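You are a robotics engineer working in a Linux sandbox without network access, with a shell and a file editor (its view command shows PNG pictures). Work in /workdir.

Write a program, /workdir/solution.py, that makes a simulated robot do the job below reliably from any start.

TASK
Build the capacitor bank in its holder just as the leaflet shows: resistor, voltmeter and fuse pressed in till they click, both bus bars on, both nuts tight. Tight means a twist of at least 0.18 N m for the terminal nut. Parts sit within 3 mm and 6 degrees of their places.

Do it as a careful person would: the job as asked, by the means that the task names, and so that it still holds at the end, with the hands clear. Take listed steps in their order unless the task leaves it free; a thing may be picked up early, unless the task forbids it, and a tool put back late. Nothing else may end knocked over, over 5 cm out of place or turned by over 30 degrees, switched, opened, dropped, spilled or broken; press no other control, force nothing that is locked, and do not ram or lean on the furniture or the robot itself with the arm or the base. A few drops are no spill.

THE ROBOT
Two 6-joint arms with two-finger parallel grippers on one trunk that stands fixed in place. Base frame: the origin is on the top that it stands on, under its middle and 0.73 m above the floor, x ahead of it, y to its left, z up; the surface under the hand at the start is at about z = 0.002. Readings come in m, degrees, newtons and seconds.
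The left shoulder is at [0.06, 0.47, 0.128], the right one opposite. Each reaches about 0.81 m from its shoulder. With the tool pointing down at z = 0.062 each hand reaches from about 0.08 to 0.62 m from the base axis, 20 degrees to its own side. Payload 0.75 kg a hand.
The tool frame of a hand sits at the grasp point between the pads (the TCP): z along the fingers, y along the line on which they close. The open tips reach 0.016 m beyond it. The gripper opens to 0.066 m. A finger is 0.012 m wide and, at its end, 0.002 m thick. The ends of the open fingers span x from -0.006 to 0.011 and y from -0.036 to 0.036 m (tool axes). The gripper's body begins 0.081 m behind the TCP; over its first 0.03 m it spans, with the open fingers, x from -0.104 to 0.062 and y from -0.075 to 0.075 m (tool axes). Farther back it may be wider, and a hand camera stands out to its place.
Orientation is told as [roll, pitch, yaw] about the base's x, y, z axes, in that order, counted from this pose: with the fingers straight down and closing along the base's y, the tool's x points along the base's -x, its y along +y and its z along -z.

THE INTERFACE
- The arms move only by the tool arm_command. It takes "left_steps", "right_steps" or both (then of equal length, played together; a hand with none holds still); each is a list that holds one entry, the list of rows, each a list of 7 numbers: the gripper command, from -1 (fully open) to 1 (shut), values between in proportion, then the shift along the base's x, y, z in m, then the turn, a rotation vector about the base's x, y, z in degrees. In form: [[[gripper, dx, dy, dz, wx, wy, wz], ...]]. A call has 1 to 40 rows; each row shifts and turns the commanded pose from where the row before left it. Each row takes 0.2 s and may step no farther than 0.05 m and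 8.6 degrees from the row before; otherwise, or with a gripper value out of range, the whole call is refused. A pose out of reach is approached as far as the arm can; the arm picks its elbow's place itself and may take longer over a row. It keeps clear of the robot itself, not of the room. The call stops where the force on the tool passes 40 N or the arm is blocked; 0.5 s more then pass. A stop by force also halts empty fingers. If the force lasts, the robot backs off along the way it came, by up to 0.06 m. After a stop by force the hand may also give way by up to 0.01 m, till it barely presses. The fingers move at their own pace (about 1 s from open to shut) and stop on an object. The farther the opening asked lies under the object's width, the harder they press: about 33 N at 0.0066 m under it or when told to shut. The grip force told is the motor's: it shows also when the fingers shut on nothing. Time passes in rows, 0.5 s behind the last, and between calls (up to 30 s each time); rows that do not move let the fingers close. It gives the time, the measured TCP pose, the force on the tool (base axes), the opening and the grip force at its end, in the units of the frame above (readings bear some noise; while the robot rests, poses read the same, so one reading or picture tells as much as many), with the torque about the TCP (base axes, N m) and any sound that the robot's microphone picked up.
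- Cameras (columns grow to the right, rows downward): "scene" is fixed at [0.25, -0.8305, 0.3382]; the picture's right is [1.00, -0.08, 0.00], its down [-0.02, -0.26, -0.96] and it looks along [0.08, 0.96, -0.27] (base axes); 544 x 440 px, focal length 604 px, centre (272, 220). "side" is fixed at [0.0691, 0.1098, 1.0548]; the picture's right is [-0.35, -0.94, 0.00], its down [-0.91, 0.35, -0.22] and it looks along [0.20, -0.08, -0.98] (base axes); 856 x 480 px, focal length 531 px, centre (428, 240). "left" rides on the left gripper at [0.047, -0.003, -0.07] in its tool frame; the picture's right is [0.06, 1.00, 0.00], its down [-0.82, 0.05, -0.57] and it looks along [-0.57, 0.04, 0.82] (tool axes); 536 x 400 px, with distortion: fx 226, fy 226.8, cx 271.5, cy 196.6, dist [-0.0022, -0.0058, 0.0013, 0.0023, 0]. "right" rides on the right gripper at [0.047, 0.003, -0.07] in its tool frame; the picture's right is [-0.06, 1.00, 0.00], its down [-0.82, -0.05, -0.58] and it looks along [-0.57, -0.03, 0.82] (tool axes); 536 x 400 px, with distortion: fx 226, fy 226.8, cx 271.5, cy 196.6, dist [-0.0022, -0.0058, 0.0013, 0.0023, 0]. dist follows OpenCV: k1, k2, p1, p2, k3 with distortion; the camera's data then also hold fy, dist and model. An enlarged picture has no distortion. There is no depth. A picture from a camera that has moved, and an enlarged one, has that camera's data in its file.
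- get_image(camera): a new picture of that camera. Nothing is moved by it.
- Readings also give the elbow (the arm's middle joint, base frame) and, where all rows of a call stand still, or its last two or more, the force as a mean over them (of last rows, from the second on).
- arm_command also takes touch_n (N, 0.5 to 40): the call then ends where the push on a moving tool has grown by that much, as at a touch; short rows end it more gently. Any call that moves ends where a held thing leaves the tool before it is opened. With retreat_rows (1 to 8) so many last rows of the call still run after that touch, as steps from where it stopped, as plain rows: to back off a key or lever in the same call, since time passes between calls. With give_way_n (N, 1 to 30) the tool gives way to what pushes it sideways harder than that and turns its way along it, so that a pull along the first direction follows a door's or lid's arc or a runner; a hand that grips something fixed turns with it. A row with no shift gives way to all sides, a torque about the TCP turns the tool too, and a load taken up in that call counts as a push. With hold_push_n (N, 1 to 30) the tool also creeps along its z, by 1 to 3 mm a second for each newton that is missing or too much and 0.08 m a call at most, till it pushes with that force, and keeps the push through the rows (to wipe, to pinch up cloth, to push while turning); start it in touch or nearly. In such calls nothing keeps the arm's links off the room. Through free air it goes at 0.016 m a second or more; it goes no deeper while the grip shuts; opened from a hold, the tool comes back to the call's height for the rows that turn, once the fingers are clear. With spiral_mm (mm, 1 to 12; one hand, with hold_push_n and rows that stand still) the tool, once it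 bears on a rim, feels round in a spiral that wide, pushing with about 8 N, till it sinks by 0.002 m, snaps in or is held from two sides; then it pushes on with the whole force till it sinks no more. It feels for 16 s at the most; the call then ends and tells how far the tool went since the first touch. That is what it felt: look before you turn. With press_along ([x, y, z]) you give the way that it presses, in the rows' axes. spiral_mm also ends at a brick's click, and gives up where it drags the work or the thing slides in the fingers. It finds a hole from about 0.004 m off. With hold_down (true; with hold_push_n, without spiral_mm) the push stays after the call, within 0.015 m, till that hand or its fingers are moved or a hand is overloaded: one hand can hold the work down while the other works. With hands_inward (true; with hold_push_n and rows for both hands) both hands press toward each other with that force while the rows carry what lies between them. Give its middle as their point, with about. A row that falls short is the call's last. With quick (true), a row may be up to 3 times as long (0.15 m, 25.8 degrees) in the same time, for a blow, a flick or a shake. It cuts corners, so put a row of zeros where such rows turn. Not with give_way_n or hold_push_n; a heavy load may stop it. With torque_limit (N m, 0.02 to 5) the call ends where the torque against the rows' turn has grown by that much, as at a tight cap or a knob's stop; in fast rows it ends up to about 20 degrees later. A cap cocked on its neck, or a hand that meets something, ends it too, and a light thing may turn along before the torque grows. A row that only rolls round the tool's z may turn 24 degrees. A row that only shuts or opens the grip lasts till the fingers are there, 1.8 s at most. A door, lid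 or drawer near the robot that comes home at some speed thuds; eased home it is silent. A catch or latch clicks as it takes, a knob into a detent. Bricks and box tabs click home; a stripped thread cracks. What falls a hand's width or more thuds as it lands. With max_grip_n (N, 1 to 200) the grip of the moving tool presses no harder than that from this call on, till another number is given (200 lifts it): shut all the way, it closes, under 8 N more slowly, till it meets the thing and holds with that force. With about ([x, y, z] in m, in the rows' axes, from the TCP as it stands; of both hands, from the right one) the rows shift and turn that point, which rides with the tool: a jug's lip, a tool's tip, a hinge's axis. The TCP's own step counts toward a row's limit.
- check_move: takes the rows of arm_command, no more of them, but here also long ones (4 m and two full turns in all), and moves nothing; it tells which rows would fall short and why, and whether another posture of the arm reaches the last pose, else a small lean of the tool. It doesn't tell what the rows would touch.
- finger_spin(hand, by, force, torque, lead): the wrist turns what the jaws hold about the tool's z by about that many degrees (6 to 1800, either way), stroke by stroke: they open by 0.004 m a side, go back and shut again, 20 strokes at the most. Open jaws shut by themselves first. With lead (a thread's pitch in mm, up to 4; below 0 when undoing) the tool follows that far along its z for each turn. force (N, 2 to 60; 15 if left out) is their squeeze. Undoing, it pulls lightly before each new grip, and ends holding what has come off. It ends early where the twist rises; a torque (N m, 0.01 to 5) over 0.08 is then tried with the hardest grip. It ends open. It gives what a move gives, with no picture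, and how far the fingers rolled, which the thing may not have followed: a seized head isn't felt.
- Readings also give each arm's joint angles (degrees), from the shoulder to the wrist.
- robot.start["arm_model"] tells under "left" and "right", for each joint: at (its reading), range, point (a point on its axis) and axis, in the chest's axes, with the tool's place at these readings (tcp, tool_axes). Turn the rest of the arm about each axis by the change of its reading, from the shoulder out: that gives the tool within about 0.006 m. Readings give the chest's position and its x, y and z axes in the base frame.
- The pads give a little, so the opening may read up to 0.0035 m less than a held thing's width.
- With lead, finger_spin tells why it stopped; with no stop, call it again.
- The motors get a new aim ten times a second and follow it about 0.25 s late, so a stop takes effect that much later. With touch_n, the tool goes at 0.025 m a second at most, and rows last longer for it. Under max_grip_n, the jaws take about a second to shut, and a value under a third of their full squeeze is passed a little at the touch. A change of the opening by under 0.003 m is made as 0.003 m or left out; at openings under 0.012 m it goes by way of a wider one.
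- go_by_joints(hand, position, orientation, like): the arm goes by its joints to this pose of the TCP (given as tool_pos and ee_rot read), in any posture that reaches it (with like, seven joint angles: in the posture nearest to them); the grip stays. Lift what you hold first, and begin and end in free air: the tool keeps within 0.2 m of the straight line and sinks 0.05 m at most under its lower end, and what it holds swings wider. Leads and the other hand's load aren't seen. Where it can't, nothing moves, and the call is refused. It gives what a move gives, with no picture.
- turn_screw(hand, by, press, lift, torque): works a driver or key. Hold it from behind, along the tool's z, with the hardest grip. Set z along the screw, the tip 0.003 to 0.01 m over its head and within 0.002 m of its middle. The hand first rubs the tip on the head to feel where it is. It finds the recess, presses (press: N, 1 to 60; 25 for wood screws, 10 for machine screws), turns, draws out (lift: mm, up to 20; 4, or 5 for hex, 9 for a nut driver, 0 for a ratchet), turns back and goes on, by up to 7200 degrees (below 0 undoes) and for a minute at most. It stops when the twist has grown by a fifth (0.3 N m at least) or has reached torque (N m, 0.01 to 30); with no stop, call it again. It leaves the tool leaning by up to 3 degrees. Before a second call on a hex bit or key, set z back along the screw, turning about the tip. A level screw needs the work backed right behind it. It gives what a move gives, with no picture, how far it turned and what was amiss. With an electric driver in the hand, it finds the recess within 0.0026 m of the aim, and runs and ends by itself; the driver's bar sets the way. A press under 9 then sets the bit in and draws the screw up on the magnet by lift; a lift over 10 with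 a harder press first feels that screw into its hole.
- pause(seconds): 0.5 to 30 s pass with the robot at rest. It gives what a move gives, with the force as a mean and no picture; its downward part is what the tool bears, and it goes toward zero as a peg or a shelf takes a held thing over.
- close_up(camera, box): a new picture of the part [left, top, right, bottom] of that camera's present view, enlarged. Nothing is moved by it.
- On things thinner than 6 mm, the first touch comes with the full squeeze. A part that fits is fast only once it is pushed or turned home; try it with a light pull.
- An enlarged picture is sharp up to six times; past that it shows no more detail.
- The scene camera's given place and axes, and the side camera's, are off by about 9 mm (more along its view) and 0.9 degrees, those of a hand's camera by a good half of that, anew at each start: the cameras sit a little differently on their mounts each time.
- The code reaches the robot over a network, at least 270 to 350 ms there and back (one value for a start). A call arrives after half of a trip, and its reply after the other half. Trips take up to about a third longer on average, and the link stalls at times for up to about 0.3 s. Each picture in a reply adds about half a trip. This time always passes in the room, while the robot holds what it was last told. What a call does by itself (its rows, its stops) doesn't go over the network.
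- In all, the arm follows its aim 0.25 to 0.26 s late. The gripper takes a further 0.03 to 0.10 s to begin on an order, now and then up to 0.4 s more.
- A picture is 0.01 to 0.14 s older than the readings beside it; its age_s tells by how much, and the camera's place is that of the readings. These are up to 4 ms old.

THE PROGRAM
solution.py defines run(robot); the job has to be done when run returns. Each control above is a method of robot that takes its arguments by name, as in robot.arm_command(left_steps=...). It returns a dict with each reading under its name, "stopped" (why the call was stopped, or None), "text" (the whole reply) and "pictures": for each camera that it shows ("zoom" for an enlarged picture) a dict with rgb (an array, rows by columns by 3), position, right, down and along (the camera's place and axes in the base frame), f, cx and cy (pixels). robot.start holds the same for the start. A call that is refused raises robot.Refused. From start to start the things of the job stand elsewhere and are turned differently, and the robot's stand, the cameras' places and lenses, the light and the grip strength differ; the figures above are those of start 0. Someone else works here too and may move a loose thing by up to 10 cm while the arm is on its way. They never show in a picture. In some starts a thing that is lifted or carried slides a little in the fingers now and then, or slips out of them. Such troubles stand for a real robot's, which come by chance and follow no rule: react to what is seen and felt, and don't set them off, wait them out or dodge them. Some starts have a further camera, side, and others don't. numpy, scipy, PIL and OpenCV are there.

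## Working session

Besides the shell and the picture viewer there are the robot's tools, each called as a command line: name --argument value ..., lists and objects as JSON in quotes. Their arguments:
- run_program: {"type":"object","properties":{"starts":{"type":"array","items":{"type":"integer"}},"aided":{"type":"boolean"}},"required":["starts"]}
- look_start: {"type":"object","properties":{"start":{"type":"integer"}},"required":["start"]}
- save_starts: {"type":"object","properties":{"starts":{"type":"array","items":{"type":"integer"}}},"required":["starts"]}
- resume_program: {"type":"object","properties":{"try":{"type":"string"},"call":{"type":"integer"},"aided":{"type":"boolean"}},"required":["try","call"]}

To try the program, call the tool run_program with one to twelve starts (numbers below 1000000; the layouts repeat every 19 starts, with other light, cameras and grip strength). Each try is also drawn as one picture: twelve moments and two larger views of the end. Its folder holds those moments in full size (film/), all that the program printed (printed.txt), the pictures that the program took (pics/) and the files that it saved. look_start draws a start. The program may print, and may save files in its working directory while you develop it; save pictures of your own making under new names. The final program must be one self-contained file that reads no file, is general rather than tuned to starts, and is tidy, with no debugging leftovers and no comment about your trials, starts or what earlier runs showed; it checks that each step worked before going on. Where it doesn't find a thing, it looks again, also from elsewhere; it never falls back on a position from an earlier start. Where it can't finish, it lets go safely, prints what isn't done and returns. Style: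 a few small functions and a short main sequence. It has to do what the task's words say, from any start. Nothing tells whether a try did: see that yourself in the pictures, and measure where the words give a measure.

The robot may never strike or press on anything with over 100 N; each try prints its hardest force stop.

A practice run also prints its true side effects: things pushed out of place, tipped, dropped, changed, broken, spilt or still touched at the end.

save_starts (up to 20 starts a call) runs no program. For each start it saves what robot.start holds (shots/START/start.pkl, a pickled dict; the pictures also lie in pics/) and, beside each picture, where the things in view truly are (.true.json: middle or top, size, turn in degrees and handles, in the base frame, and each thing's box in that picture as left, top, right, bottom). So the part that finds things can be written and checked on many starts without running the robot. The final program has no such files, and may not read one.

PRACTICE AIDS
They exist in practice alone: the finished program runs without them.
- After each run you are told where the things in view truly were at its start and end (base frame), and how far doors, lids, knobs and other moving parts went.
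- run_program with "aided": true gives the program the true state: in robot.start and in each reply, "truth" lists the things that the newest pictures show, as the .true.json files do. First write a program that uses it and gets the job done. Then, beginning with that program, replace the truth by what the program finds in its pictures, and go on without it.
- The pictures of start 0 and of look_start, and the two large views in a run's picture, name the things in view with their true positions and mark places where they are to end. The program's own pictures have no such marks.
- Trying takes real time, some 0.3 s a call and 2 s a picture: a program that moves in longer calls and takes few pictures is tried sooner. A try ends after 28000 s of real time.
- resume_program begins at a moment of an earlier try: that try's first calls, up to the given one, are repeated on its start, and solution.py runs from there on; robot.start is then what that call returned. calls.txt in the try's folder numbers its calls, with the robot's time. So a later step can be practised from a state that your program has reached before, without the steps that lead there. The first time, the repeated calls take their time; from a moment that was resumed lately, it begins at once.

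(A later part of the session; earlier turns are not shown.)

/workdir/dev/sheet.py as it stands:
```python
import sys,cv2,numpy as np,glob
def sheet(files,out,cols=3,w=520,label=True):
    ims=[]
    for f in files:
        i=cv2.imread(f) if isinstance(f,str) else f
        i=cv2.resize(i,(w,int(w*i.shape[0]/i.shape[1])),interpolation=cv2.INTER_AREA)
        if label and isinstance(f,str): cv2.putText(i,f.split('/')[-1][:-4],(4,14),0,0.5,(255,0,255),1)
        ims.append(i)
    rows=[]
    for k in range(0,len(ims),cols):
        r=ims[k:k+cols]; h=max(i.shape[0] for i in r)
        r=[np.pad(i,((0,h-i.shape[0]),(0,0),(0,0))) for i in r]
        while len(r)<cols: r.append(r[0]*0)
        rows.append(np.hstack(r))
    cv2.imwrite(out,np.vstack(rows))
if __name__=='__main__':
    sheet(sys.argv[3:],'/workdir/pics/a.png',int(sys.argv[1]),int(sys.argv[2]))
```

```bash
cd /workdir; n=$(grep -n 'TROUBLE Refused\|steps farther' runs/027_start126/log.txt | head -1 | cut -d: -f1); sed -n "$((n-32)),$((n+70))p" runs/027_start126/log.txt | cut -c1-300
```

```text
[174  408.2]   fit look_at voltmeter share 0.98 moved [ 0.1 -0.1 -0.3 -0.   0.1 -0.1] at [455.6 152.4   2.7]
[177  413.3]     trim miss [-0.9 -2.4  1.9] max 2.5 rot [-0.  -0.1 -0. ] z 18.3 lag [ 3.3 -0.8 12.9] F [ 5.4 -5.2  1.3] short 1.2
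[178  414.8]     trim miss [ 0.1 -1.2  1.4] max 1.2 rot [ 0.2 -0.6 -0.1] z 15.6 lag [ 3.1  0.  12.1] F [ 5.2 -3.9  2.4] short 0.8
[179  416.1]     trim miss [0.8 0.4 1.7] max 0.9 rot [ 0.5 -0.7  0.1] z 13.8 lag [ 2.4 -0.6 10.9] F [ 2.6 -2.3  1.4] short 1.2
[180  417.3]     trim miss [-0.3  1.  -2.8] max 1.0 rot [ 0.4 -0.9  0.2] z 9.3 lag [ 2.8 -1.5 13.9] F [ 6.6 -5.4  1.2] short -3.1
[181  418.6]     trim miss [-0.4  1.  -1.8] max 1.1 rot [ 0.4 -0.9  0.2] z 9.3 lag [ 3.1 -2.2 15.4] F [ 0.   0.5 -1.6] short -1.5
[182  419.9]     trim miss [-0.8  1.9 -0.9] max 2.1 rot [ 0.6 -0.6 -0.3] z 10.2 lag [ 3.7 -4.  16.2] F [-6.9  5.3 -2.1] short -0.7
[183  421.1]     trim miss [-1.   0.   0.1] max 1.0 rot [ 0.2 -0.6 -0.3] z 11.2 lag [ 4.5 -3.7 16.1] F [-1.   0.9 -0.5] short 0.2
[184  422.8]     opening 0 -> 24.8 force 32.4 tool moved [-0.4  0.6 -1.6  0.   0.  -0.2]
[185  424.7]       TRUTH voltmeter [465. 153.  34.] 97.0 0
[186  424.7]   fit check_hold voltmeter share 0.94 moved [ 0.3  0.2 -0.6  0.6 -0.2  0.2] at [453.7 153.6  21.9]
[186  424.7] held [ 0.5  0.1  1.3  0.6  0.1 -0.2] 0.0248
[188  428.1]    * arm_command None heard: thud
[188  428.1]     opening 31 -> 30.8 force 0.1 tool moved [-0.4  0.7 -3.8 -0.1 -0.1  0. ]
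[189  429.8]     opening 0 -> 0.0 force 25.7 tool moved [-0.1  0.1 -0.5 -0.1 -0.1 -0. ]
[189  429.8] INDUCED DROP voltmeter 0.38 [456.6 148.  116.1]
[189  429.8] TROUBLE Trouble('induced drop') hand [456.6 148.  116.1] opening 0.0 truth (array([467., 152.,  14.]), [(98.0, 0)])
[190  431.6]     opening 36 -> 36.0 force 0.0 tool moved [-0.2 -0.1 -0.4  0.   0.   0. ]
[191  433.7] CHECKPOINT find call 191
[195  441.0] GLIMPSES voltmeter (0.46,0.15) (0.46,0.15) (0.37,-0.25)
[197  445.6]   likest [0.734, 0.722, 0.543, 0.543, 0.541, 0.541]
[197  445.6]   fit examine voltmeter share 0.87 moved [ 0.1  0.5  2.6  0.7  0.  -7. ] at [456.  152.5   3.6]
[197  445.6]   fit examine voltmeter share 0.87 moved [-0.1  0.5  2.6  0.7  0.2  7.9] at [456.1 152.5   3.6]
[197  445.6]   fit examine voltmeter share 1.00 moved [ 0.1 -0.3 -2.4  0.4 -0.2  6.9] at [456.2 152.6  28. ]
[197  445.6]   fit examine voltmeter share 1.00 moved [-0.1  0.3 -2.4 -0.4  0.2  6.9] at [456.2 152.6  28. ]
[197  445.6]   likest [0.831, 0.456]
[197  445.6]   fit examine voltmeter share 0.87 moved [-0.   0.   0.   0.7  0.1 -0.1] at [456.  152.5   3.7]
[197  445.6] EXAMINE voltmeter [457.5 151.   15.5] -> [456.2 152.6  16. ] 98 [-0.  0.  1.] (array([467., 152.,  14.]), [(98.0, 0)])
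[197  445.6] MISSING []
[197  445.6] CHECKPOINT voltmeter call 197
[197  445.6] MOVE voltmeter cost 0.8 left lean 1>0 width 48 from [456.2 152.6  16. ] to [303.4  60.5  10. ] place 0
[199  454.6]   fit look_at voltmeter share 1.00 moved [ 0.2 -0.2 -1.2  0.1  0.4  0. ] at [456.3 152.7   2.5]
[199  454.6] TROUBLE Refused('row 1 steps farther than a row can; nothing moved') hand [453.  152.1 112. ] opening 0.0661 truth (array([467., 152.,  14.]), [(98.0, 0)])
[199  454.6] CHECKPOINT voltmeter call 199
[199  454.6] MOVE voltmeter cost 0.8 left lean 0>0 width 48 from [456.3 152.8  14.8] to [303.4  60.5  10. ] place 0
[201  462.4]   fit look_at voltmeter share 1.00 moved [ 0.2  0.6  0.2 -0.  -0.3  0.1] at [455.7 152.9   2.7]
[203  464.7]   fit look_at voltmeter share 0.96 moved [-0.2 -0.3 -0.5 -0.2 -0.3 -0.1] at [456.  152.7   2.2]
[206  469.6]     trim miss [-0.2  0.2  0.5] max 0.3 rot [0.5 0.8 0. ] z 13.0 lag [ 3.2 -3.4 14.2] F [ 4.3 -3.   2.6] short -0.1
[207  471.7]     opening 0 -> 47.0 force 32.8 tool moved [ 0.5  0.5  0.9 -0.   0.1 -0. ]
[208  473.6]       TRUTH voltmeter [463. 155.  29.] 98.0 1
[209  473.6]   fit check_hold voltmeter share 0.87 moved [-0.4  0.5  0.   0.   0.6  0.2] at [451.8 155.9  17.9]
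[209  473.6] held [ 0.  -0.1  0.5  0.6 -0.8 -0.2] 0.047
[211  481.5]   fit check_hold voltmeter share 0.98 moved [-0.2 -0.2 -0.7 -0.5  0.7  0.2] at [303.9  59.9 105.9]
[211  481.5] held [ 0.   0.1  1.1  0.7 -1.4 -0.2] 0.047
[212  484.6]       TRUTH voltmeter [315.  59.  46.] -90.0 2
[214  485.7]   fit check_hold voltmeter share 0.94 moved [-0.  -0.2 -0.4  0.2  0.1  0.3] at [303.9  59.1  32.9]
[214  485.7] held [-0.3  0.1  1.5  0.1 -1.2 -0.3] 0.047
[215  485.7]   fit place_seen holder share 0.77 moved [ 0.4 -0.4 -0.6  0.1 -0.1 -0. ] at [361.   60.5   9.4]
[216  488.3]       TRUTH voltmeter [314.  60.  41.] -90.0 2
[216  488.3]     trim miss [-0.3  0.7 -0.6] max 0.8 rot [ 1.   0.9 -0.1] z 27.7 lag [ 2.2 -3.2 12.2] F [ 5.3 -8.9  0. ] short -1.2
[217  489.8]     trim miss [ 0.7 -0.7  2.5] max 1.0 rot [ 0.5  0.6 -0.1] z 26.5 lag [ 1.5 -2.4 10.3] F [ 3.1 -6.1  1.6] short 1.9
[218  491.2]       TRUTH voltmeter [314.  60.  37.] -90.0 1
[218  491.2]     trim miss [0.2 0.  1.5] max 0.3 rot [ 0.5  0.6 -0.1] z 24.0 lag [ 1.4 -2.6  9.3] F [ 3.  -5.9  2. ] short 0.9
[219  492.7]       TRUTH voltmeter [314.  61.  31.] -90.0 1
[219  492.7]     trim miss [-0.6  1.  -1.7] max 1.3 rot [0.3 0.4 0.5] z 18.5 lag [ 2.1 -3.6 11.6] F [ 4.  -8.4  1. ] short -2.3
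[220  494.0]     trim miss [-0.4  0.6  0.6] max 0.7 rot [0.2 0.4 0.1] z 18.5 lag [ 2.4 -4.  11.2] F [ 1.8 -5.2  0.8] short 0.5
[221  495.5]       TRUTH voltmeter [315.  59.  27.] -90.0 1
[221  495.5]     trim miss [ 0.6 -1.   1.2] max 1.2 rot [-0.7  0.  -0.1] z 14.4 lag [ 1.8 -3.  10.8] F [ 3.  -6.5  1.2] short 0.4
[222  496.9]     trim miss [ 0.6 -0.9  4.7] max 1.2 rot [-1.  -0.2  0.1] z 13.9 lag [ 1.3 -2.3  6.8] F [ 2.4 -5.   7.7] short 3.9
[223  498.4]     trim miss [ 0.5 -0.9  4.7] max 1.1 rot [-1.4 -0.4  0.2] z 13.4 lag [ 0.9 -1.5  2.8] F [ 0.2 -2.8 12.5] short 3.9
[224  499.9]     trim miss [ 0.1 -0.9  4.9] max 0.9 rot [-1.8 -0.6  0.2] z 13.2 lag [ 0.8 -0.8 -1.3] F [-0.2 -1.5 15.1] short 4.1
[225  501.3]       TRUTH voltmeter [314.  60.  22.] -90.0 1
[225  501.3]    * arm_command None heard: snap
[225  501.3]     trim miss [ 0.  -0.2 -0. ] max 0.3 rot [-2.3 -1.2 -0.3] z 7.8 lag [ 0.8 -0.5 -0.5] F [ 1.2 -3.9 15.1] short -0.9
[226  502.4]   pushed True [0.3 0. ]
[227  503.9]     opening 58 -> 58.0 force 0.1 tool moved [ 0.   0.2  0.  -0.1  0.  -0.1]
[228  505.9] RESULT [0. 0. 0. 0. 0. 0.] (array([314.,  60.,  22.]), [(-90.0, 0)]) goal [303.4  60.5  22.3]
[228  505.9] CHECKPOINT fuse call 228
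[228  505.9] MOVE fuse cost 7.4 right lean 50>-40 width 18 from [ 331.  -150.    13.8] to [ 245. -100.    1.] place None
[231  523.2]   fit look_at fuse share 0.92 moved [-0.3  0.   3.2  1.6  0.6 -0.3] at [ 341.8 -156.8   13.8]
[233  525.5]   fit look_at fuse share 0.78 moved [ 0.3 -2.2 -1.3  0.6 -0.2 -0.1] at [ 342.8 -157.8   11.7]
[236  530.9]     trim miss [ 1.  -0.4 -0.4] max 1.2 rot [-0.4  0.3 -0.3] z 8.5 lag [-0.2  3.1  8.8] F [0.7 5.  0.7] short -1.0
[237  532.2]     trim miss [-0.6 -0.9  0.2] max 1.1 rot [-0.1  0.8 -0.8] z 6.9 lag [0.6 4.  8.9] F [ 1.3  2.5 -0.1] short -0.1
[238  533.9]       TRUTH fuse cartridge [ 340. -150.   11.] -124.0 90
[238  533.9]     opening 0 -> 16.4 force 33.1 tool moved [-0.1  0.1  0.1  0.   0.  -0. ]
[239  535.8]       TRUTH fuse cartridge [ 340. -151.   32.] -125.0 90
[240  535.8]   fit check_hold fuse share 0.61 moved [-0.1 -0.1 -0.9 -0.8  0.4  0. ] at [ 343.1 -159.3   32.4]
[240  535.8] held [-0.6 -0.1  0.6 -0.3  0.2 -0.3] 0.0164
[242  542.9]   fit check_hold fuse share 0.86 moved [-0.1 -0.4 -2.3  1.9  0.5 -0. ] at [ 247.2 -101.1  104.6]
[242  542.9] held [-0.8 -0.2  2.9 -0.4 -1.7 -0.3] 0.0164
[243  546.4]       TRUTH fuse cartridge [256. -99.  33.] 85.0 3
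[245  548.7]       TRUTH fuse cartridge [254. -99.  30.] 85.0 2
[245  548.7]     trim miss [-0.2  0.5  3.1] max 0.8 rot [-0.7  0.5 -0.6] z 11.8 lag [1.2 2.6 7.3] F [-0.3 -1.4  1.5] short 2.5
[246  550.0]       TRUTH fuse cartridge [ 254. -100.   23.] 85.0 2
[246  550.0]     trim miss [-0.2 -0.8 -3. ] max 1.1 rot [-0.6  0.4 -0.5] z 4.9 lag [ 1.4  3.5 10.8] F [ 2.6  8.8 -1. ] short -3.5
[247  551.4]     trim miss [ 0.1 -0.   3. ] max 0.2 rot [-0.4  0.3 -0.3] z 4.5 lag [1.3 3.6 8.4] F [1.1 2.9 1.1] short 2.5
[248  552.7]       TRUTH fuse cartridge [255. -98.  20.] 85.0 1
[248  552.7]     trim miss [0.7 1.4 0.9] max 1.7 rot [ 0.2  0.1 -0.4] z 2.0 lag [0.6 2.2 7.9] F [2.3 5.5 1.4] short 0.4
[249  554.0]     trim miss [0.4 0.2 1.4] max 0.5 rot [ 0.2  0.1 -0.3] z -0.1 lag [0.3 2.3 7. ] F [ 5.4 14.3  6.6] short 0.9
[250  555.2]     trim miss [ 0.5 -0.   3.4] max 0.5 rot [ 0.3  0.1 -0.1] z -0.3 lag [-0.1  2.4  4.2] F [ 4.5 10.8  9.4] short 2.8
[251  556.3]   pushed False [ 0.5 -0.7]
[252  557.8]     opening 28 -> 28.3 force 0.0 tool moved [-0.   0.1 -0.3  0.  -0.1  0. ]
[254  560.0]   fit look_at fuse share 0.80 moved [0.4 1.1 2.5 0.2 0.2 0.2] at [245.7 -98.7   2.8]
[256  564.0]   likest [0.958, 0.746, 0.746, 0.744, 0.744, 0.744]
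[256  564.0]   fit examine fuse share 0.92 moved [ 0.1 -0.7  3.2  0.3  0.6 -0.3] at [245.2 -99.7   4.2]
[256  564.0]   fit examine fuse share 0.17 moved [ 0.5 -0.3  0.2  0.5 -0.2 -0. ] at [239.4 -76.1   9.7]
[256  564.0]   fit examine fuse share 0.19 moved [ 0.3 -0.5 -0.4  0.3 -0.1  0. ] at [229.3 -81.6   9.5]
[256  564.0]   fit examine fuse share 0.21 moved [ 0.5  0.2 -0.4  0.3  0.3 -0. ] at [225.8 -85.9  10.2]
[256  564.0]   likest [0.954, 0.877]
[256  564.0]   fit examine fuse share 0.97 moved [ 0.4  0.4  0.1  1.1 -0.2  0.1] at [245.6 -99.3   4.3]
[256  564.0] EXAMINE fuse [245.8 -98.7  18.8] -> [245.6 -99.6  20.3] -101 [0. 0. 1.] (array([255., -99.,  18.]), [(85.0, 0)])
[256  564.0] RESULT [0.7 1.3 1.8 0.2 0.2 0.2] (array([255., -99.,  18.]), [(85.0, 0)]) goal [ 245. -100.   17.]
[256  564.0] CHECKPOINT fuse call 256
```

```bash
cd /workdir; n=$(grep -n 'stopped on its way' runs/027_start126/log.txt | head -1 | cut -d: -f1); sed -n "$((n-22)),\$p" runs/027_start126/log.txt | cut -c1-330 | grep -v 'likest\|fit examine' | head -90
```

```text
[347  717.2]       TRUTH can capacitor [369. 141.  46.] -90.0 1
[347  717.2]     trim miss [0.4 0.1 0.9] max 0.5 rot [-0.8  1.  -0.1] z 9.0 lag [-0.4 -2.9  7.7] F [ 4.2 -4.2  4.6] short 0.1
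[348  718.7]     trim miss [ 0.5 -0.7  4.6] max 0.9 rot [-1.4  0.5 -0.1] z 8.6 lag [-0.8 -2.2  3.8] F [ 5.5 -5.3  9.3] short 3.8
[349  720.3]     trim miss [ 0.8 -1.5  4.8] max 1.7 rot [-2.1  0.1 -0. ] z 8.3 lag [-1.5 -0.7 -0.3] F [ 2.9 -3.  13.5] short 4.0
[350  721.4]   pushed False [1.7 0.2]
[351  722.9]     opening 50 -> 49.9 force 0.0 tool moved [ 0.   0.5 -0.2 -0.1  0.1  0. ]
[354  727.0]   fit place_seen holder share 0.87 moved [-0.1 -0.2 -0.5  0.1 -0.   0. ] at [361.2  61.    9.5]
[354  727.0]   fit look_into can share 0.97 moved [ 0.8 -1.1 -0.  -1.  -0.3 -0.1] at [359.5 141.2   9.5]
[354  727.0]   fit look_into can share 0.98 moved [ 0.9 -1.1 -9.3 -1.  -0.4 -0.1] at [359.5 141.1  10. ]
[354  727.0] INTO can [ 0.8 -1.1 -0.  -1.1 -0.3 -0.1] foot 0.6 (array([369., 141.,  45.]), [(-90.0, 0)])
[354  727.0] RESULT [ 2.  -0.  -0.5 -0.2 -2.  -0. ] (array([369., 141.,  45.]), [(-90.0, 0)]) goal [357.8 141.9  45.3]
[354  727.0] CHECKPOINT can call 354
[354  727.0] MOVE can cost 0.2 left lean 0>0 width 40 from [369.2 358.9  37.3] to [361.6  33.9  10. ] place 2
[356  731.9]   fit look_at can share 0.92 moved [-0.8 -0.4 -0.1 -0.1  0.1  0.2] at [370.8 356.8   2. ]
[358  734.1]   fit look_at can share 0.93 moved [ 0.2 -0.1 -0.3 -0.2  0.  -0.1] at [370.6 356.8   1.7]
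[361  739.1]     trim miss [-0.2 -0.4 -0.7] max 0.5 rot [0.2 0.9 0. ] z 37.0 lag [ 2.9 -0.4  6.8] F [ 2.9 -1.   3.3] short -1.3
[362  741.1]     opening 0 -> 38.9 force 33.2 tool moved [-0.  -0.1  0.1 -0.  -0.   0.2]
[363  743.0]       TRUTH can capacitor [378. 360.  56.] -160.0 0
[364  743.0]   fit check_hold can share 0.93 moved [-0.1  0.5 -0.3  0.5  0.2  0.4] at [367.4 357.9  20.8]
[364  743.0] held [ 0.2  0.   1.7 -0.6  0.6 -0.4] 0.0389
[365  746.0]       TRUTH can capacitor [315. 434.  20.] -166.0 90
[365  746.0]    * arm_command stopped in row 5 (left hand): the held thing left the tool; the commanded pose is now the measured one stopped in row 5 (left hand): the held thing left the tool; the commanded pose is now the measured one
[365  746.0] TROUBLE Trouble('the left hand was stopped on its way') hand [385.1 319.1 167.7] opening 0.0 truth (array([315., 434.,  20.]), [(-166.0, 90)])
[366  747.8]     opening 50 -> 49.7 force 0.0 tool moved [ 0.3 -0.2  0.   0.   0.1 -0.1]
[367  749.9] CHECKPOINT find call 367
[371  758.3] GLIMPSES can (0.31,0.40)
[373  763.4] EXAMINE can [299.5 433.8  18.1] -> [302.  434.9  19.3] -166 [-0.8  0.6 -0. ] (array([315., 434.,  20.]), [(-166.0, 90)])
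[373  763.4] MISSING []
[373  763.4] CHECKPOINT can call 373
[373  763.4] MOVE can cost 1.6 left lean 0>0 width 40 from [267.4 402.9  37.4] to [361.6  33.9  10. ] place 2
[375  775.7]   fit look_at can share 0.90 moved [-0.6  0.5 -0.2  0.1 -0.2  0.6] at [266.6 406.3   1.9]
[376  777.9]       TRUTH launcher base [260. 680.  38.] -90.0 0
[377  777.9]   fit look_at can share 0.90 moved [ 0.   0.1 -0.1  0.3 -0.2  0. ] at [266.6 406.4   1.8]
[380  783.3]     trim miss [0.3 0.6 1.6] max 0.7 rot [0.1 0.7 0.3] z 39.0 lag [ 1.2 -0.4  3.3] F [ 3.2 -0.6  2.8] short 1.0
[381  784.8]     trim miss [-0.7  1.  -0.1] max 1.2 rot [-0.1  0.3  0.2] z 35.7 lag [ 2.  -1.4  4. ] F [ 6.  -0.7  0.5] short -0.6
[382  786.4]     opening 0 -> 38.9 force 33.4 tool moved [ 0.3 -0.1 -0.   0.   0.1  0.1]
[383  788.3]       TRUTH can capacitor [278. 404.  59.] 5.0 0
[384  788.3]   fit check_hold can share 0.87 moved [-0.2  0.1  0.1  0.2  0.  -0. ] at [265.1 408.4  23.5]
[384  788.3] held [-0.3 -0.  -0.2 -0.2 -0.4  0. ] 0.0389
[386  793.9]   fit check_hold can share 0.91 moved [ 0.1  0.1 -0.2  0.1 -0.1 -0.1] at [359.9  32.  105.5]
[386  793.9] held [-0.3  0.  -0.  -0.1 -0.5  0.1] 0.0389
[389  798.0]   fit check_hold can share 0.88 moved [ 0.  -0.1  0.  -0.2 -0.   0. ] at [362.4  33.4  39.7]
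[389  798.0] held [-0.3  0.  -0.   0.2 -0.5 -0. ] 0.0389
[390  798.0]   fit place_seen holder share 0.82 moved [ 0.7 -0.2  0.9 -0.2 -0.   0.1] at [361.3  60.2  10.9]
[391  800.8]     trim miss [ 0.4  0.8 -1.4] max 1.0 rot [ 0.9  0.6 -0.3] z 33.7 lag [ 1.5 -4.6 15.8] F [ 6.2 -9.8  1.3] short -1.9
[392  802.2]     trim miss [0.9 0.  2.9] max 1.0 rot [ 0.6  0.4 -0.2] z 32.8 lag [ 0.8 -4.6 13.4] F [ 5.1 -8.1  1.6] short 2.3
[393  803.5]     trim miss [-0.4 -0.8 -0.5] max 0.9 rot [ 0.5  0.6 -0. ] z 28.2 lag [ 1.4 -3.8 14.6] F [ 4.8 -5.8  0.9] short -1.1
[394  804.8]     trim miss [-0.2 -1.1  1.3] max 1.1 rot [ 0.4  0.6 -0. ] z 27.7 lag [ 1.6 -2.9 13.6] F [ 4.5 -9.3  0.9] short 1.0
[395  806.0]     trim miss [ 0.4  1.3 -1.2] max 1.5 rot [0.7 0.5 0.4] z 25.2 lag [ 1.2 -4.4 14.9] F [ 1.8 -2.6 -0.9] short -1.4
[396  807.3]     trim miss [ 0.4  1.3 -0.2] max 1.4 rot [ 0.7  0.5 -0.1] z 25.2 lag [ 0.8 -5.5 15.1] F [ 0.   1.  -2.4] short -0.2
[397  808.6]     trim miss [-0.9  0.6  0. ] max 1.1 rot [ 0.5  0.8 -0.1] z 25.4 lag [ 1.7 -5.9 15.1] F [-6.4  8.9 -3.8] short 0.1
[398  809.8]     trim miss [-0.7  0.5  0.2] max 1.0 rot [ 0.5  0.8 -0.1] z 25.6 lag [ 2.3 -6.4 15. ] F [-5.4  7.8 -3.8] short 0.2
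[399  811.1]     trim miss [ 0.2 -0.8  0.1] max 0.9 rot [ 0.3  0.6 -0.1] z 25.9 lag [ 2.  -5.5 14.9] F [ 0.1 -0.5  0.7] short 0.1
[400  812.6]     trim miss [ 1.1 -2.6  3.9] max 2.8 rot [-0.2  0.3 -0.1] z 25.0 lag [ 1.1 -3.1 11.6] F [ 2.5 -5.7  2.3] short 3.2
[401  814.2]       TRUTH can capacitor [370.  32.  57.] -89.0 1
[401  814.2]     trim miss [ 0.3 -0.2  0.6] max 0.6 rot [0.4 0.4 0.4] z 20.5 lag [ 1.  -3.3 11.7] F [ 4.7 -7.2  2.5] short -0.1
[402  815.7]       TRUTH can capacitor [369.  33.  50.] -90.0 1
[402  815.7]     trim miss [-0.5  0.7 -1.3] max 0.9 rot [ 0.4  0.4 -0.1] z 14.2 lag [ 1.6 -4.1 13.7] F [ 3.7 -5.7  0.4] short -2.0
[403  817.2]       TRUTH can capacitor [369.  33.  47.] -90.0 1
[403  817.2]     trim miss [-0.   0.1  2.1] max 0.2 rot [ 0.2  0.2 -0.2] z 11.4 lag [ 1.6 -4.2 12.4] F [ 4.7 -6.9  1.5] short 1.4
[404  818.7]     trim miss [-0.2  0.   3. ] max 0.2 rot [-0.   0.2  0.2] z 9.4 lag [ 1.7 -4.2 10.2] F [ 5.4 -9.7  8.5] short 2.2
[405  820.2]     trim miss [-0.1 -0.2  4.7] max 0.3 rot [-0.5 -0.1  0.1] z 9.2 lag [ 1.8 -4.   6.2] F [ 4.3 -6.7 10.9] short 4.0
[406  821.3]   pushed False [ 0.2 -1.4]
[407  822.7]     opening 50 -> 49.9 force 0.0 tool moved [-0.  -0.   0.   0.  -0.   0.1]
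[410  826.9]   fit place_seen holder share 0.92 moved [ 1.2 -0.3  0.3  0.   0.   0.1] at [361.2  59.7  10.3]
[410  826.9]   fit look_into can share 0.97 moved [ 0.5 -0.5 -0.4 -0.9 -0.3  0.1] at [360.9  32.2   9.9]
[410  826.9]   fit look_into can share 0.97 moved [ 0.6 -0.5 -9.9 -0.9 -0.3  0. ] at [360.9  32.1  10.2]
[410  826.9] INTO can [ 0.5 -0.5 -0.4 -1.  -0.3  0.1] foot 0.1 (array([369.,  33.,  45.]), [(-90.0, 0)])
[410  826.9] RESULT [ 0.8 -0.2 -0.4 -0.1 -0.5  0.2] (array([369.,  33.,  45.]), [(-90.0, 0)]) goal [358.6  33.9  45.3]
[410  826.9] CHECKPOINT can call 410
[410  826.9] MOVE can cost 6.6 left lean 41>-50 width 40 from [302.  434.9  19.3] to [228. 140.   1.] place None
[412  842.9]   fit look_at can share 0.81 moved [-0.7 -1.3  0.2 -0.6 -0.1 -0.5] at [309.7 400.6  20.9]
[414  845.4]   fit look_at can share 0.78 moved [ 0.2  0.1 -0.2 -0.1 -0.1 -0.3] at [309.5 400.4  20.8]
[417  850.8]     trim miss [0.5 0.1 0.8] max 0.5 rot [-0.3  0.6 -0.5] z 13.4 lag [1.4 0.4 2.4] F [1.7 1.3 3.6] short 0.3
[418  852.3]     trim miss [ 0.7 -0.   0.4] max 0.7 rot [-0.2  0.3 -0.2] z 11.4 lag [0.8 0.5 2.4] F [2.  1.5 3.5] short 0.1
[419  853.8]     opening 0 -> 38.7 force 32.7 tool moved [ 0.3 -0.5  0.6 -0.  -0.  -0. ]
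[420  856.2]       TRUTH can capacitor [314. 432.  20.] -172.0 90
[420  856.2]    * arm_command stopped in row 5 (left hand): the held thing left the tool; the commanded pose is now the measured one stopped in row 5 (left hand): the held thing left the tool; the commanded pose is now the measured one
[420  856.2] TROUBLE Trouble('the left hand was stopped on its way') hand [302.8 442.1  59.4] opening 0.0 truth (array([314., 432.,  20.]), [(-172.0, 90)])
[421  858.1]       TRUTH can capacitor [274. 426.  25.] 8.0 90
[421  858.1]     opening 50 -> 50.2 force 0.0 tool moved [ 0.2  0.1 -0.2  0.   0.1 -0.1]
[422  860.2] CHECKPOINT find call 422
[426  868.1] GLIMPSES can 
[439  895.5] GLIMPSES can 
[457  935.3] GLIMPSES can (0.25,0.42) (0.27,0.38)
[460  945.3] EXAMINE can [237.6 390.6  22.9] -> NO
[462  951.0] EXAMINE can [248.3 411.9  24.9] -> NO
[487 1006.8] GLIMPSES can (0.24,0.41) (0.27,0.38) (0.29,0.47)
[490 1023.9] EXAMINE can [262.2 380.2  23.6] -> NO
[492 1028.5] EXAMINE can [250.2 411.6  24.5] -> NO
```

View /workdir/runs/027_start126/film.png

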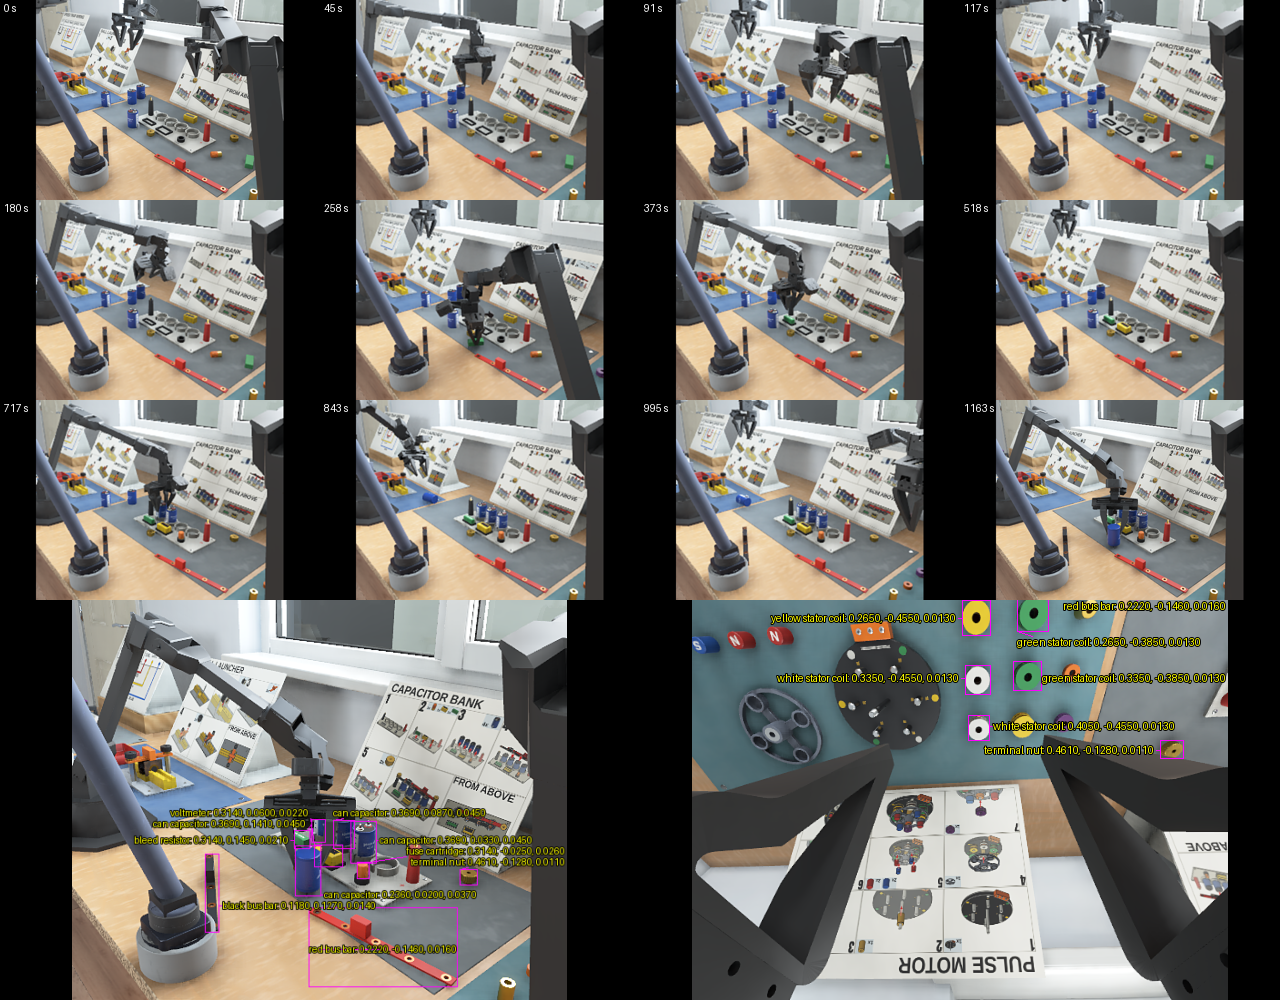

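```bash
cd /workdir; awk '/^\[492/{p=1} p' runs/027_start126/log.txt | cut -c1-250 | grep -v 'likest\|fit examine' | head -70; ls runs/027_start126/fits | awk '$1>="371" && $1<"500"' | grep jpg | tr '\n' ' '
```

```text
[492 1028.5] EXAMINE can [250.2 411.6  24.5] -> NO
[494 1035.1] EXAMINE can [296.  432.5  24.3] -> NO
[494 1035.1] MISSING ['can']
[494 1035.1] CHECKPOINT find call 494
[507 1061.5] GLIMPSES can 
[525 1099.3] GLIMPSES can (0.27,0.38)
[528 1111.3] EXAMINE can [251.4 414.7  25.3] -> [265.6 418.9  24.4] -171 [ 0.2 -1.  -0.1] (array([275., 427.,  25.]), [(8.0, 90)])
[528 1111.3] MISSING []
[528 1111.3] CHECKPOINT can call 528
[528 1111.3] MOVE can cost 4.7 left lean -43>50 width 40 from [265.6 418.9  24.4] to [222.4  18.5   1. ] place None
[530 1128.0]   fit look_at can share 0.66 moved [0.4 1.2 1.1 0.8 0.4 0.6] at [259.1 452.7  22.2]
[532 1130.5]   fit look_at can share 0.66 moved [ 0.2  0.2  0.4  0.5  0.  -0.6] at [259.  452.3  22.1]
[535 1136.0]     trim miss [-0.4  0.1  0.5] max 0.5 rot [1.  0.9 0.1] z 13.6 lag [ 1.6 -0.9  2.4] F [ 2.2 -1.5  3.4] short -0.0
[536 1138.0]     opening 0 -> 38.7 force 33.2 tool moved [ 0.2  0.1  0.9 -0.2  0.2 -0.2]
[537 1139.8]       TRUTH can capacitor [274. 428.  46.] 8.0 89
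[538 1139.8]   fit check_hold can share 0.75 moved [-0.6  1.1 -0.8  0.6  0.5  0.1] at [257.4 454.5  42.6]
[538 1139.8] held [-0.7  0.   1.  -0.3 -2.   0.1] 0.0387
[540 1145.8]   fit check_hold can share 0.72 moved [-0.7  0.4  0.2  0.5  1.  -0.5] at [225.   19.8 105.8]
[540 1145.8] held [-0.7 -0.2  0.8 -0.2 -2.8  1. ] 0.0387
[541 1149.3]       TRUTH can capacitor [236.  20.  39.] -56.0 179
[543 1152.0]     trim miss [ 0.4 -1.5  2. ] max 2.7 rot [ 0.8  0.6 -1.3] z 10.5 lag [ 2.  -1.1  8.1] F [ 5.1 -4.7  0.5] short 1.7
[544 1153.2]     trim miss [ 0.3 -1.6  3.9] max 2.3 rot [ 0.4  0.7 -0.6] z 10.5 lag [1.8 0.2 4.5] F [ 3.  -3.6  3.8] short 3.6
[545 1154.5]     trim miss [ 0.2 -1.7  4. ] max 2.0 rot [ 0.1  0.5 -0.6] z 10.6 lag [1.8 1.6 1. ] F [ 4.9 -5.7  6.3] short 3.5
[546 1155.8]     trim miss [-0.2 -1.4  3.8] max 1.8 rot [-0.4 -0.  -0.3] z 10.5 lag [ 2.   2.8 -2.4] F [ 4.9 -3.6  9.4] short 3.3
[547 1157.0]     trim miss [-0.3 -1.5  3.9] max 1.7 rot [-0.4 -0.1  0. ] z 10.5 lag [ 2.3  4.2 -5.6] F [ 4.6 -3.  10.7] short 3.3
[548 1158.3]     trim miss [-0.4 -1.4  4. ] max 2.0 rot [-0.7 -0.4  0.4] z 10.3 lag [ 2.6  5.5 -8.8] F [ 3.7 -2.7 13.9] short 3.3
[549 1159.6]     trim miss [-0.3 -1.6  3.8] max 2.4 rot [-0.6 -0.7  0.8] z 10.0 lag [  2.7   7.2 -11.8] F [ 2.8 -1.9 18. ] short 2.9
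[550 1160.8]     trim miss [-0.3 -1.6  3.9] max 2.8 rot [-0.8 -1.   1.4] z 9.7 lag [  2.9   8.7 -14.7] F [ 2.8 -0.3 19. ] short 3.0
[551 1162.1]     trim miss [-0.4 -1.4  3.9] max 3.0 rot [-1.1 -1.3  1.6] z 9.4 lag [  3.1  10.1 -17.5] F [ 2.4 -3.4 21.9] short 2.8
[551 1162.1] TROUBLE Trouble("something is in the hand's way") hand [225.7  21.3  60.3] opening 0.0387 truth (array([369., 141.,  45.]), [(-90.0, 0)])
[551 1162.1] END cpu 166 rss 761
373_can.jpg 373_canx.jpg 373_canxx.jpg 373_canxxx.jpg 373_canxxxx.jpg 375_can.jpg 377_can.jpg 384_can.jpg 386_can.jpg 389_can.jpg 390_holde.jpg 410_can.jpg 410_canx.jpg 410_holde.jpg 412_can.jpg 414_can.jpg 460_can.jpg 460_canx.jpg 460_canxx.jpg 460_canxxx.jpg 460_canxxxx.jpg 462_can.jpg 462_canx.jpg 462_canxx.jpg 462_canxxx.jpg 462_canxxxx.jpg 490_can.jpg 490_canx.jpg 490_canxx.jpg 490_canxxx.jpg 490_canxxxx.jpg 492_can.jpg 492_canx.jpg 492_canxx.jpg 492_canxxx.jpg 492_canxxxx.jpg 494_can.jpg 494_canx.jpg 494_canxx.jpg 494_canxxx.jpg 494_canxxxx.jpg 
```

```bash
cd /workdir; for s in 120 121; do echo == $s; awk '/INDUCED DROP can/{p=1} p' runs/027_start$s/log.txt | cut -c1-220 | grep -v 'likest\|fit examine\|trim miss\|look_into\|place_seen\|CHECKP' | head -75; done
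```

```text
== 120
[382  803.0] INDUCED DROP can 0.36 [472.3  42.9 135.4]
[382  803.0] TROUBLE Trouble('induced drop') hand [472.3  42.9 135.4] opening 0.0 truth (array([369.,  41.,  45.]), [(-91.0, 0)])
[383  805.0]     opening 50 -> 49.6 force 0.0 tool moved [-0.6  0.1 -1.  -0.1 -0.1  0. ]
[388  814.3] GLIMPSES can (0.48,0.18)
[390  818.5] EXAMINE can [498.2 146.5  23.6] -> [500.3 153.6  22.6] -135 [ 0.9 -0.5 -0.1] (array([492., 158.,  20.]), [(-142.0, 90)])
[390  818.5] MISSING []
[390  818.5] MOVE can cost 2.3 left lean -10>-10 width 40 from [132.  199.5  34.6] to [232.4  28.5   1. ] place None
[392  839.4]   fit look_at can share 1.00 moved [-0.1  0.2  0.2  0.1  0.2 -0.1] at [129.  198.3  -0.4]
[394  841.5]   fit look_at can share 0.99 moved [-0.2  0.3 -0.3  0.1  0.1 -0.1] at [128.8 198.   -0.7]
[399  849.9]     opening 0 -> 38.8 force 32.6 tool moved [-0.   0.2  1.2  0.  -0.1 -0.1]
[400  851.7]       TRUTH can capacitor [126. 199.  35.] 97.0 0
[401  851.7]   fit check_hold can share 0.22 moved [ -1.   -3.  -10.2  -8.3   1.7  -0.3] at [130.1 201.1  11. ]
[401  851.7] TROUBLE Trouble('the can is not seen in the hand') hand [131.6 200.3  70.3] opening 0.0388 truth (array([126., 199.,  35.]), [(97.0, 0)])
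[403  857.4]       TRUTH can capacitor [128. 191.  35.] 97.0 0
[409  865.3]       TRUTH can capacitor [128. 195.  35.] 99.0 1
[433  897.8]   pushed False [  2.  -12.7]
[434  900.1]     opening 50 -> 49.8 force 0.0 tool moved [-0.1 -0.1 -0.1 -0.  -0.  -0. ]
[435  902.2] MOVE can cost 2.4 left lean 19>20 width 40 from [132.4 199.1  21.8] to [ 245. -103.    1.] place None
[437  924.3]   fit look_at can share 0.60 moved [ 1.2  5.   8.  -0.8  0.4 -5. ] at [125.  196.8  -5.5]
[437  924.3] TROUBLE Trouble('the can has moved') hand [151.9 202.1 126.4] opening 0.0558 truth (array([128., 197.,  35.]), [(99.0, 0)])
[437  924.3] MOVE can cost 2.6 left lean -19>-20 width 40 from [127.4 197.5  29.8] to [232.  40.   1.] place None
[439  947.1]   fit look_at can share 1.00 moved [ 0.8 -1.2  4.6  0.8  0.2 -1.5] at [126.1 197.8  -0.9]
[441  949.4]   fit look_at can share 1.00 moved [-0.1 -0.5  0.4  0.4  0.2 -0.3] at [126.6 197.8  -0.5]
[445  956.1]     opening 0 -> 38.8 force 32.6 tool moved [ 0.3 -0.2  0.2  0.1  0.1 -0.1]
[446  958.0]       TRUTH can capacitor [127. 199.  55.] 99.0 1
[447  958.0]   fit check_hold can share 1.00 moved [ 0.3  0.1 -0.2  0.1 -0.2  0.1] at [125.4 201.6  19.1]
[447  958.0] held [-0.3  0.1  0.2  0.  -1.3 -0.1] 0.0388
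[449  962.4]   fit check_hold can share 1.00 moved [-0.2  0.   0.2  0.   0.4 -0.1] at [228.8  39.6 106.4]
[449  962.4] held [-0.1  0.1 -0.1  0.2 -1.5  0.2] 0.0388
[450  965.9]       TRUTH can capacitor [235.  36.  46.] 89.0 1
[452  968.5]       TRUTH can capacitor [234.  39.  41.] 90.0 1
[454  971.2]       TRUTH can capacitor [233.  38.  38.] 90.0 1
[458  976.1]   pushed False [1.4 3.9]
[459  977.6]     opening 50 -> 49.6 force 0.1 tool moved [-0.3  1.1  1.2  0.1  0.2 -0.2]
[461  979.7]   fit look_at can share 1.00 moved [ 0.1 -1.  -2.8 -0.4 -0.2 -0.2] at [232.4  41.1   2.2]
[461  979.7] RESULT [ 1.1 -0.4  1.2 -0.4 -0.2  0.3] (array([233.,  39.,  37.]), [(90.0, 0)]) goal [235.   40.   36.3]
[461  979.7] MOVE can cost 0.4 right lean -10>-10 width 40 from [235.2  40.9  37.4] to [ 375.7 -118.5   10. ] place 3
[464  997.5]   fit look_at can share 1.00 moved [-0.3  0.5 -0.1 -0.1 -0.   0. ] at [231.9  40.7   2. ]
[466  999.7]   fit look_at can share 0.99 moved [-0.1  0.2 -0.   0.1  0.  -0.1] at [231.7  40.6   2. ]
[472 1008.9]     opening 0 -> 38.8 force 33.3 tool moved [ 0.2  0.2 -0.1  0.   0.1 -0.2]
[473 1010.7]       TRUTH can capacitor [230.  34.  47.] 90.0 1
[474 1010.7]   fit check_hold can share 0.89 moved [ 0.9 -0.5 -0.3 -1.1 -1.3 -0.3] at [228.7  35.   11.6]
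[474 1010.7] held [ 0.1 -0.5 -1.4 -1.7  0.3  0. ] 0.0388
[476 1019.0]   fit check_hold can share 0.94 moved [ 0.5 -1.1 -0.3 -1.6 -1.1 -0.2] at [ 375.5 -116.   107.9]
[476 1019.0] held [-0.1 -0.5 -1.2 -1.9 -0.1 -0.2] 0.0388
[479 1023.1]   fit check_hold can share 0.89 moved [ 0.7 -0.5  0.  -1.  -1.3 -0.2] at [ 376.5 -119.5   40.6]
[479 1023.1] held [-0.1 -0.6 -1.2 -1.7  0.1 -0.1] 0.0388
[488 1035.6]       TRUTH can capacitor [ 370. -121.   59.] -90.0 0
[489 1037.1]       TRUTH can capacitor [ 368. -121.   53.] -90.0 0
[490 1038.6]       TRUTH can capacitor [ 368. -121.   50.] -90.0 1
[491 1040.1]       TRUTH can capacitor [ 368. -121.   46.] -90.0 1
[494 1044.2]   pushed False [ 0.9 -0. ]
[495 1045.7]     opening 50 -> 49.8 force 0.0 tool moved [ 0.9 -0.   0.1 -0.1  0.   0.1]
[498 1050.3] INTO can [ 0.2  0.3  0.6  1.  -0.3 -0. ] foot 1.0 (array([ 368., -121.,   45.]), [(-90.0, 0)])
[498 1050.3] RESULT [-0.3  0.6 -0.1  1.6  1.6  0.4] (array([ 368., -121.,   45.]), [(-90.0, 0)]) goal [ 372.7 -118.5   45.3]
[499 1071.7] END cpu 192 rss 758
== 121
[334  716.6] INDUCED DROP can 0.13 [421.7 315.2  96.2]
[334  716.6] TROUBLE Trouble('induced drop') hand [421.7 315.2  96.2] opening 0.0 truth (array([377., 351.,  22.]), [(67.0, 90)])
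[335  718.5]     opening 50 -> 50.3 force 0.1 tool moved [ 0.1  0.2 -0.5 -0.1 -0.  -0. ]
[340  728.0] GLIMPSES can (0.35,0.36) (0.35,0.36) (0.40,0.33) (0.40,0.33)
[342  733.4] EXAMINE can [380.  341.5  22.6] -> [381.5 345.2  21.5] -109 [ 1.  -0.2 -0. ] (array([377., 351.,  22.]), [(67.0, 90)])
[342  733.4] MISSING []
[342  733.4] MOVE can cost 0.4 left lean 4>0 width 40 from [189.6 175.   36.7] to [363.6  30.9  10. ] place 2
[344  746.8]   fit look_at can share 0.91 moved [-0.2 -2.1  0.8 -3.5  1.3 -1.3] at [191.4 174.7   2.2]
[346  748.9]   fit look_at can share 0.90 moved [-0.1  0.1 -0.  -3.5  1.2 -0. ] at [191.3 174.5   2.1]
[351  757.2]     opening 0 -> 39.0 force 32.7 tool moved [ 0.1  0.   0.   0.  -0.   0.4]
[352  759.1]       TRUTH can capacitor [198. 181.  58.] 108.0 4
[353  759.1]   fit check_hold can share 0.92 moved [-0.3  0.1 -0.6  0.4  0.2  0.6] at [191.1 179.6  22.6]
[353  759.1] held [-0.1  0.2  0.6  0.4 -0.5 -0.6] 0.039
[355  766.4]   fit check_hold can share 0.96 moved [-0.2  0.1 -0.1  0.2  0.1  0.8] at [363.1  28.9 107.5]
[355  766.4] held [-0.3  0.1  0.7  0.2 -0.6 -0.8] 0.039
[358  770.6]   fit check_hold can share 0.92 moved [ 0.   0.  -0.   0.1 -0.1  0.7] at [363.7  31.   28.2]
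[358  770.6] held [-0.3  0.1  0.7  0.1 -0.5 -0.7] 0.039
[363  777.1]       TRUTH can capacitor [368.  32.  59.] -90.0 2
[367  782.3]       TRUTH can capacitor [371.  32.  58.] -90.0 2
[369  785.1]       TRUTH can capacitor [369.  33.  55.] -90.0 2
[371  788.1]       TRUTH can capacitor [369.  32.  50.] -90.0 2
[372  789.6]       TRUTH can capacitor [369.  32.  46.] -91.0 2
[374  792.2]   pushed False [0.2 0.8]
[375  793.7]     opening 50 -> 50.0 force 0.0 tool moved [ 0.5  0.1  0.1 -0.2 -0.1 -0. ]
[378  797.7] INTO can [ 0.7 -0.2  0.9 -0.2 -0.5  0.1] foot 1.1 (array([369.,  33.,  45.]), [(-90.0, 0)])
[378  797.7] RESULT [ 0.3 -0.2  0.5 -1.3  0.8 -0.3] (array([369.,  33.,  45.]), [(-90.0, 0)]) goal [360.6  30.9  45.3]
[378  797.7] MOVE can cost 0.6 left lean 0>0 width 40 from [403.8 416.2  34.2] to [364.9 138.9  10. ] place 0
[380  810.3]   fit look_at can share 0.96 moved [-0.  -0.8  0.3  0.1 -0.2 -0.5] at [402.8 413.9  -0.7]
[382  812.5]   fit look_at can share 0.97 moved [ 0.   0.  -0.3  0.1 -0.2 -0.1] at [402.8 413.9  -1. ]
[388  822.2]     opening 0 -> 38.7 force 33.2 tool moved [ 0.1  0.1  0.8  0.  -0.2  0. ]
[389  824.1]       TRUTH can capacitor [407. 420.  59.] 161.0 0
[390  824.1]   fit check_hold can share 0.93 moved [-0.   0.2 -0.3  0.3  0.5  0.4] at [402.1 414.5  22. ]
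[390  824.1] held [ 0.   0.1 -0.4  0.4 -0.2 -0.4] 0.0387
[392  829.9]   fit check_hold can share 1.00 moved [-0.2  0.1 -0.3  0.3  0.   0.3] at [360.4 139.8 103.7]
[392  829.9] held [-0.2  0.1 -0.1  0.2 -0.1 -0.3] 0.0387
[395  833.9]   fit check_hold can share 0.96 moved [ 0.   0.  -0.1  0.3 -0.1  0.2] at [366.3 136.6  40.4]
[395  833.9] held [-0.2  0.2  0.   0.3 -0.  -0.2] 0.0387
[406  849.1]       TRUTH can capacitor [370. 140.  57.] -90.0 1
[407  850.7]       TRUTH can capacitor [369. 140.  54.] -90.0 1
[408  852.2]       TRUTH can capacitor [369. 140.  49.] -89.0 1
[409  853.6]       TRUTH can capacitor [369. 140.  45.] -89.0 1
[411  856.3]   pushed False [0.8 0.5]
[412  857.7]     opening 50 -> 49.8 force 0.1 tool moved [-0.1  0.2  0.2  0.  -0.1 -0.1]
[415  861.7] INTO can [-0.2  0.2  0.8  0.1  0.3  0.6] foot 0.9 (array([369., 141.,  45.]), [(-89.0, 0)])
[415  861.7] RESULT [ 0.6  0.4 -0.   0.4 -0.3  0.1] (array([369., 141.,  45.]), [(-89.0, 0)]) goal [361.9 138.9  45.3]
[415  861.7] MOVE can cost 4.9 left lean -32>60 width 40 from [381.5 345.2  21.5] to [222.4 101.5   1. ] place None
[417  875.1]   fit look_at can share 0.67 moved [ 1.1  0.  -0.3  0.  -0.7  0. ] at [347.6 356.2  22.5]
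[419  877.5]   fit look_at can share 0.77 moved [-0.6  0.1 -0.1  0.1 -0.2 -0.4] at [347.5 356.3  22. ]
[427  890.1]       TRUTH can capacitor [375. 349.  22.] 65.0 90
[427  890.1]     opening 0 -> 45.2 force 32.6 tool moved [-0.2  0.1 -0.2  0.   0.  -0. ]
[427  890.1] TROUBLE Lost('the fingers missed the can') hand [391.9 336.6  24.5] opening 0.0452 truth (array([375., 349.,  22.]), [(65.0, 90)])
[428  891.5]     opening 50 -> 50.3 force 0.0 tool moved [-0.3  0.  -0.1  0.  -0.1 -0. ]
[433  902.0] GLIMPSES can (0.35,0.35) (0.40,0.33) (0.40,0.33) (0.35,0.36)
[435  906.8] EXAMINE can [377.9 338.8  23. ] -> [370.6 346.6  22.5] 61 [-1.  -0.2 -0. ] (array([375., 349.,  22.]), [(65.0, 90)])
[435  906.8] MISSING []
[436  927.0] END cpu 145 rss 787
```

```bash
cd /workdir; python3 dev/sheet.py 4 400 runs/027_start126/fits/{373_canxxxx,414_can,460_canxxxx,462_canxxxx,490_canxxxx,528_canxxxx,532_can,540_can}.jpg runs/027_start120/fits/{390_canxxxx,401_can}.jpg runs/027_start121/fits/{342_canxxxx,417_can,419_can,435_canxxxx}.jpg runs/027_start120/fits/{392_can,394_can}.jpg
```

```text
(no output)
```

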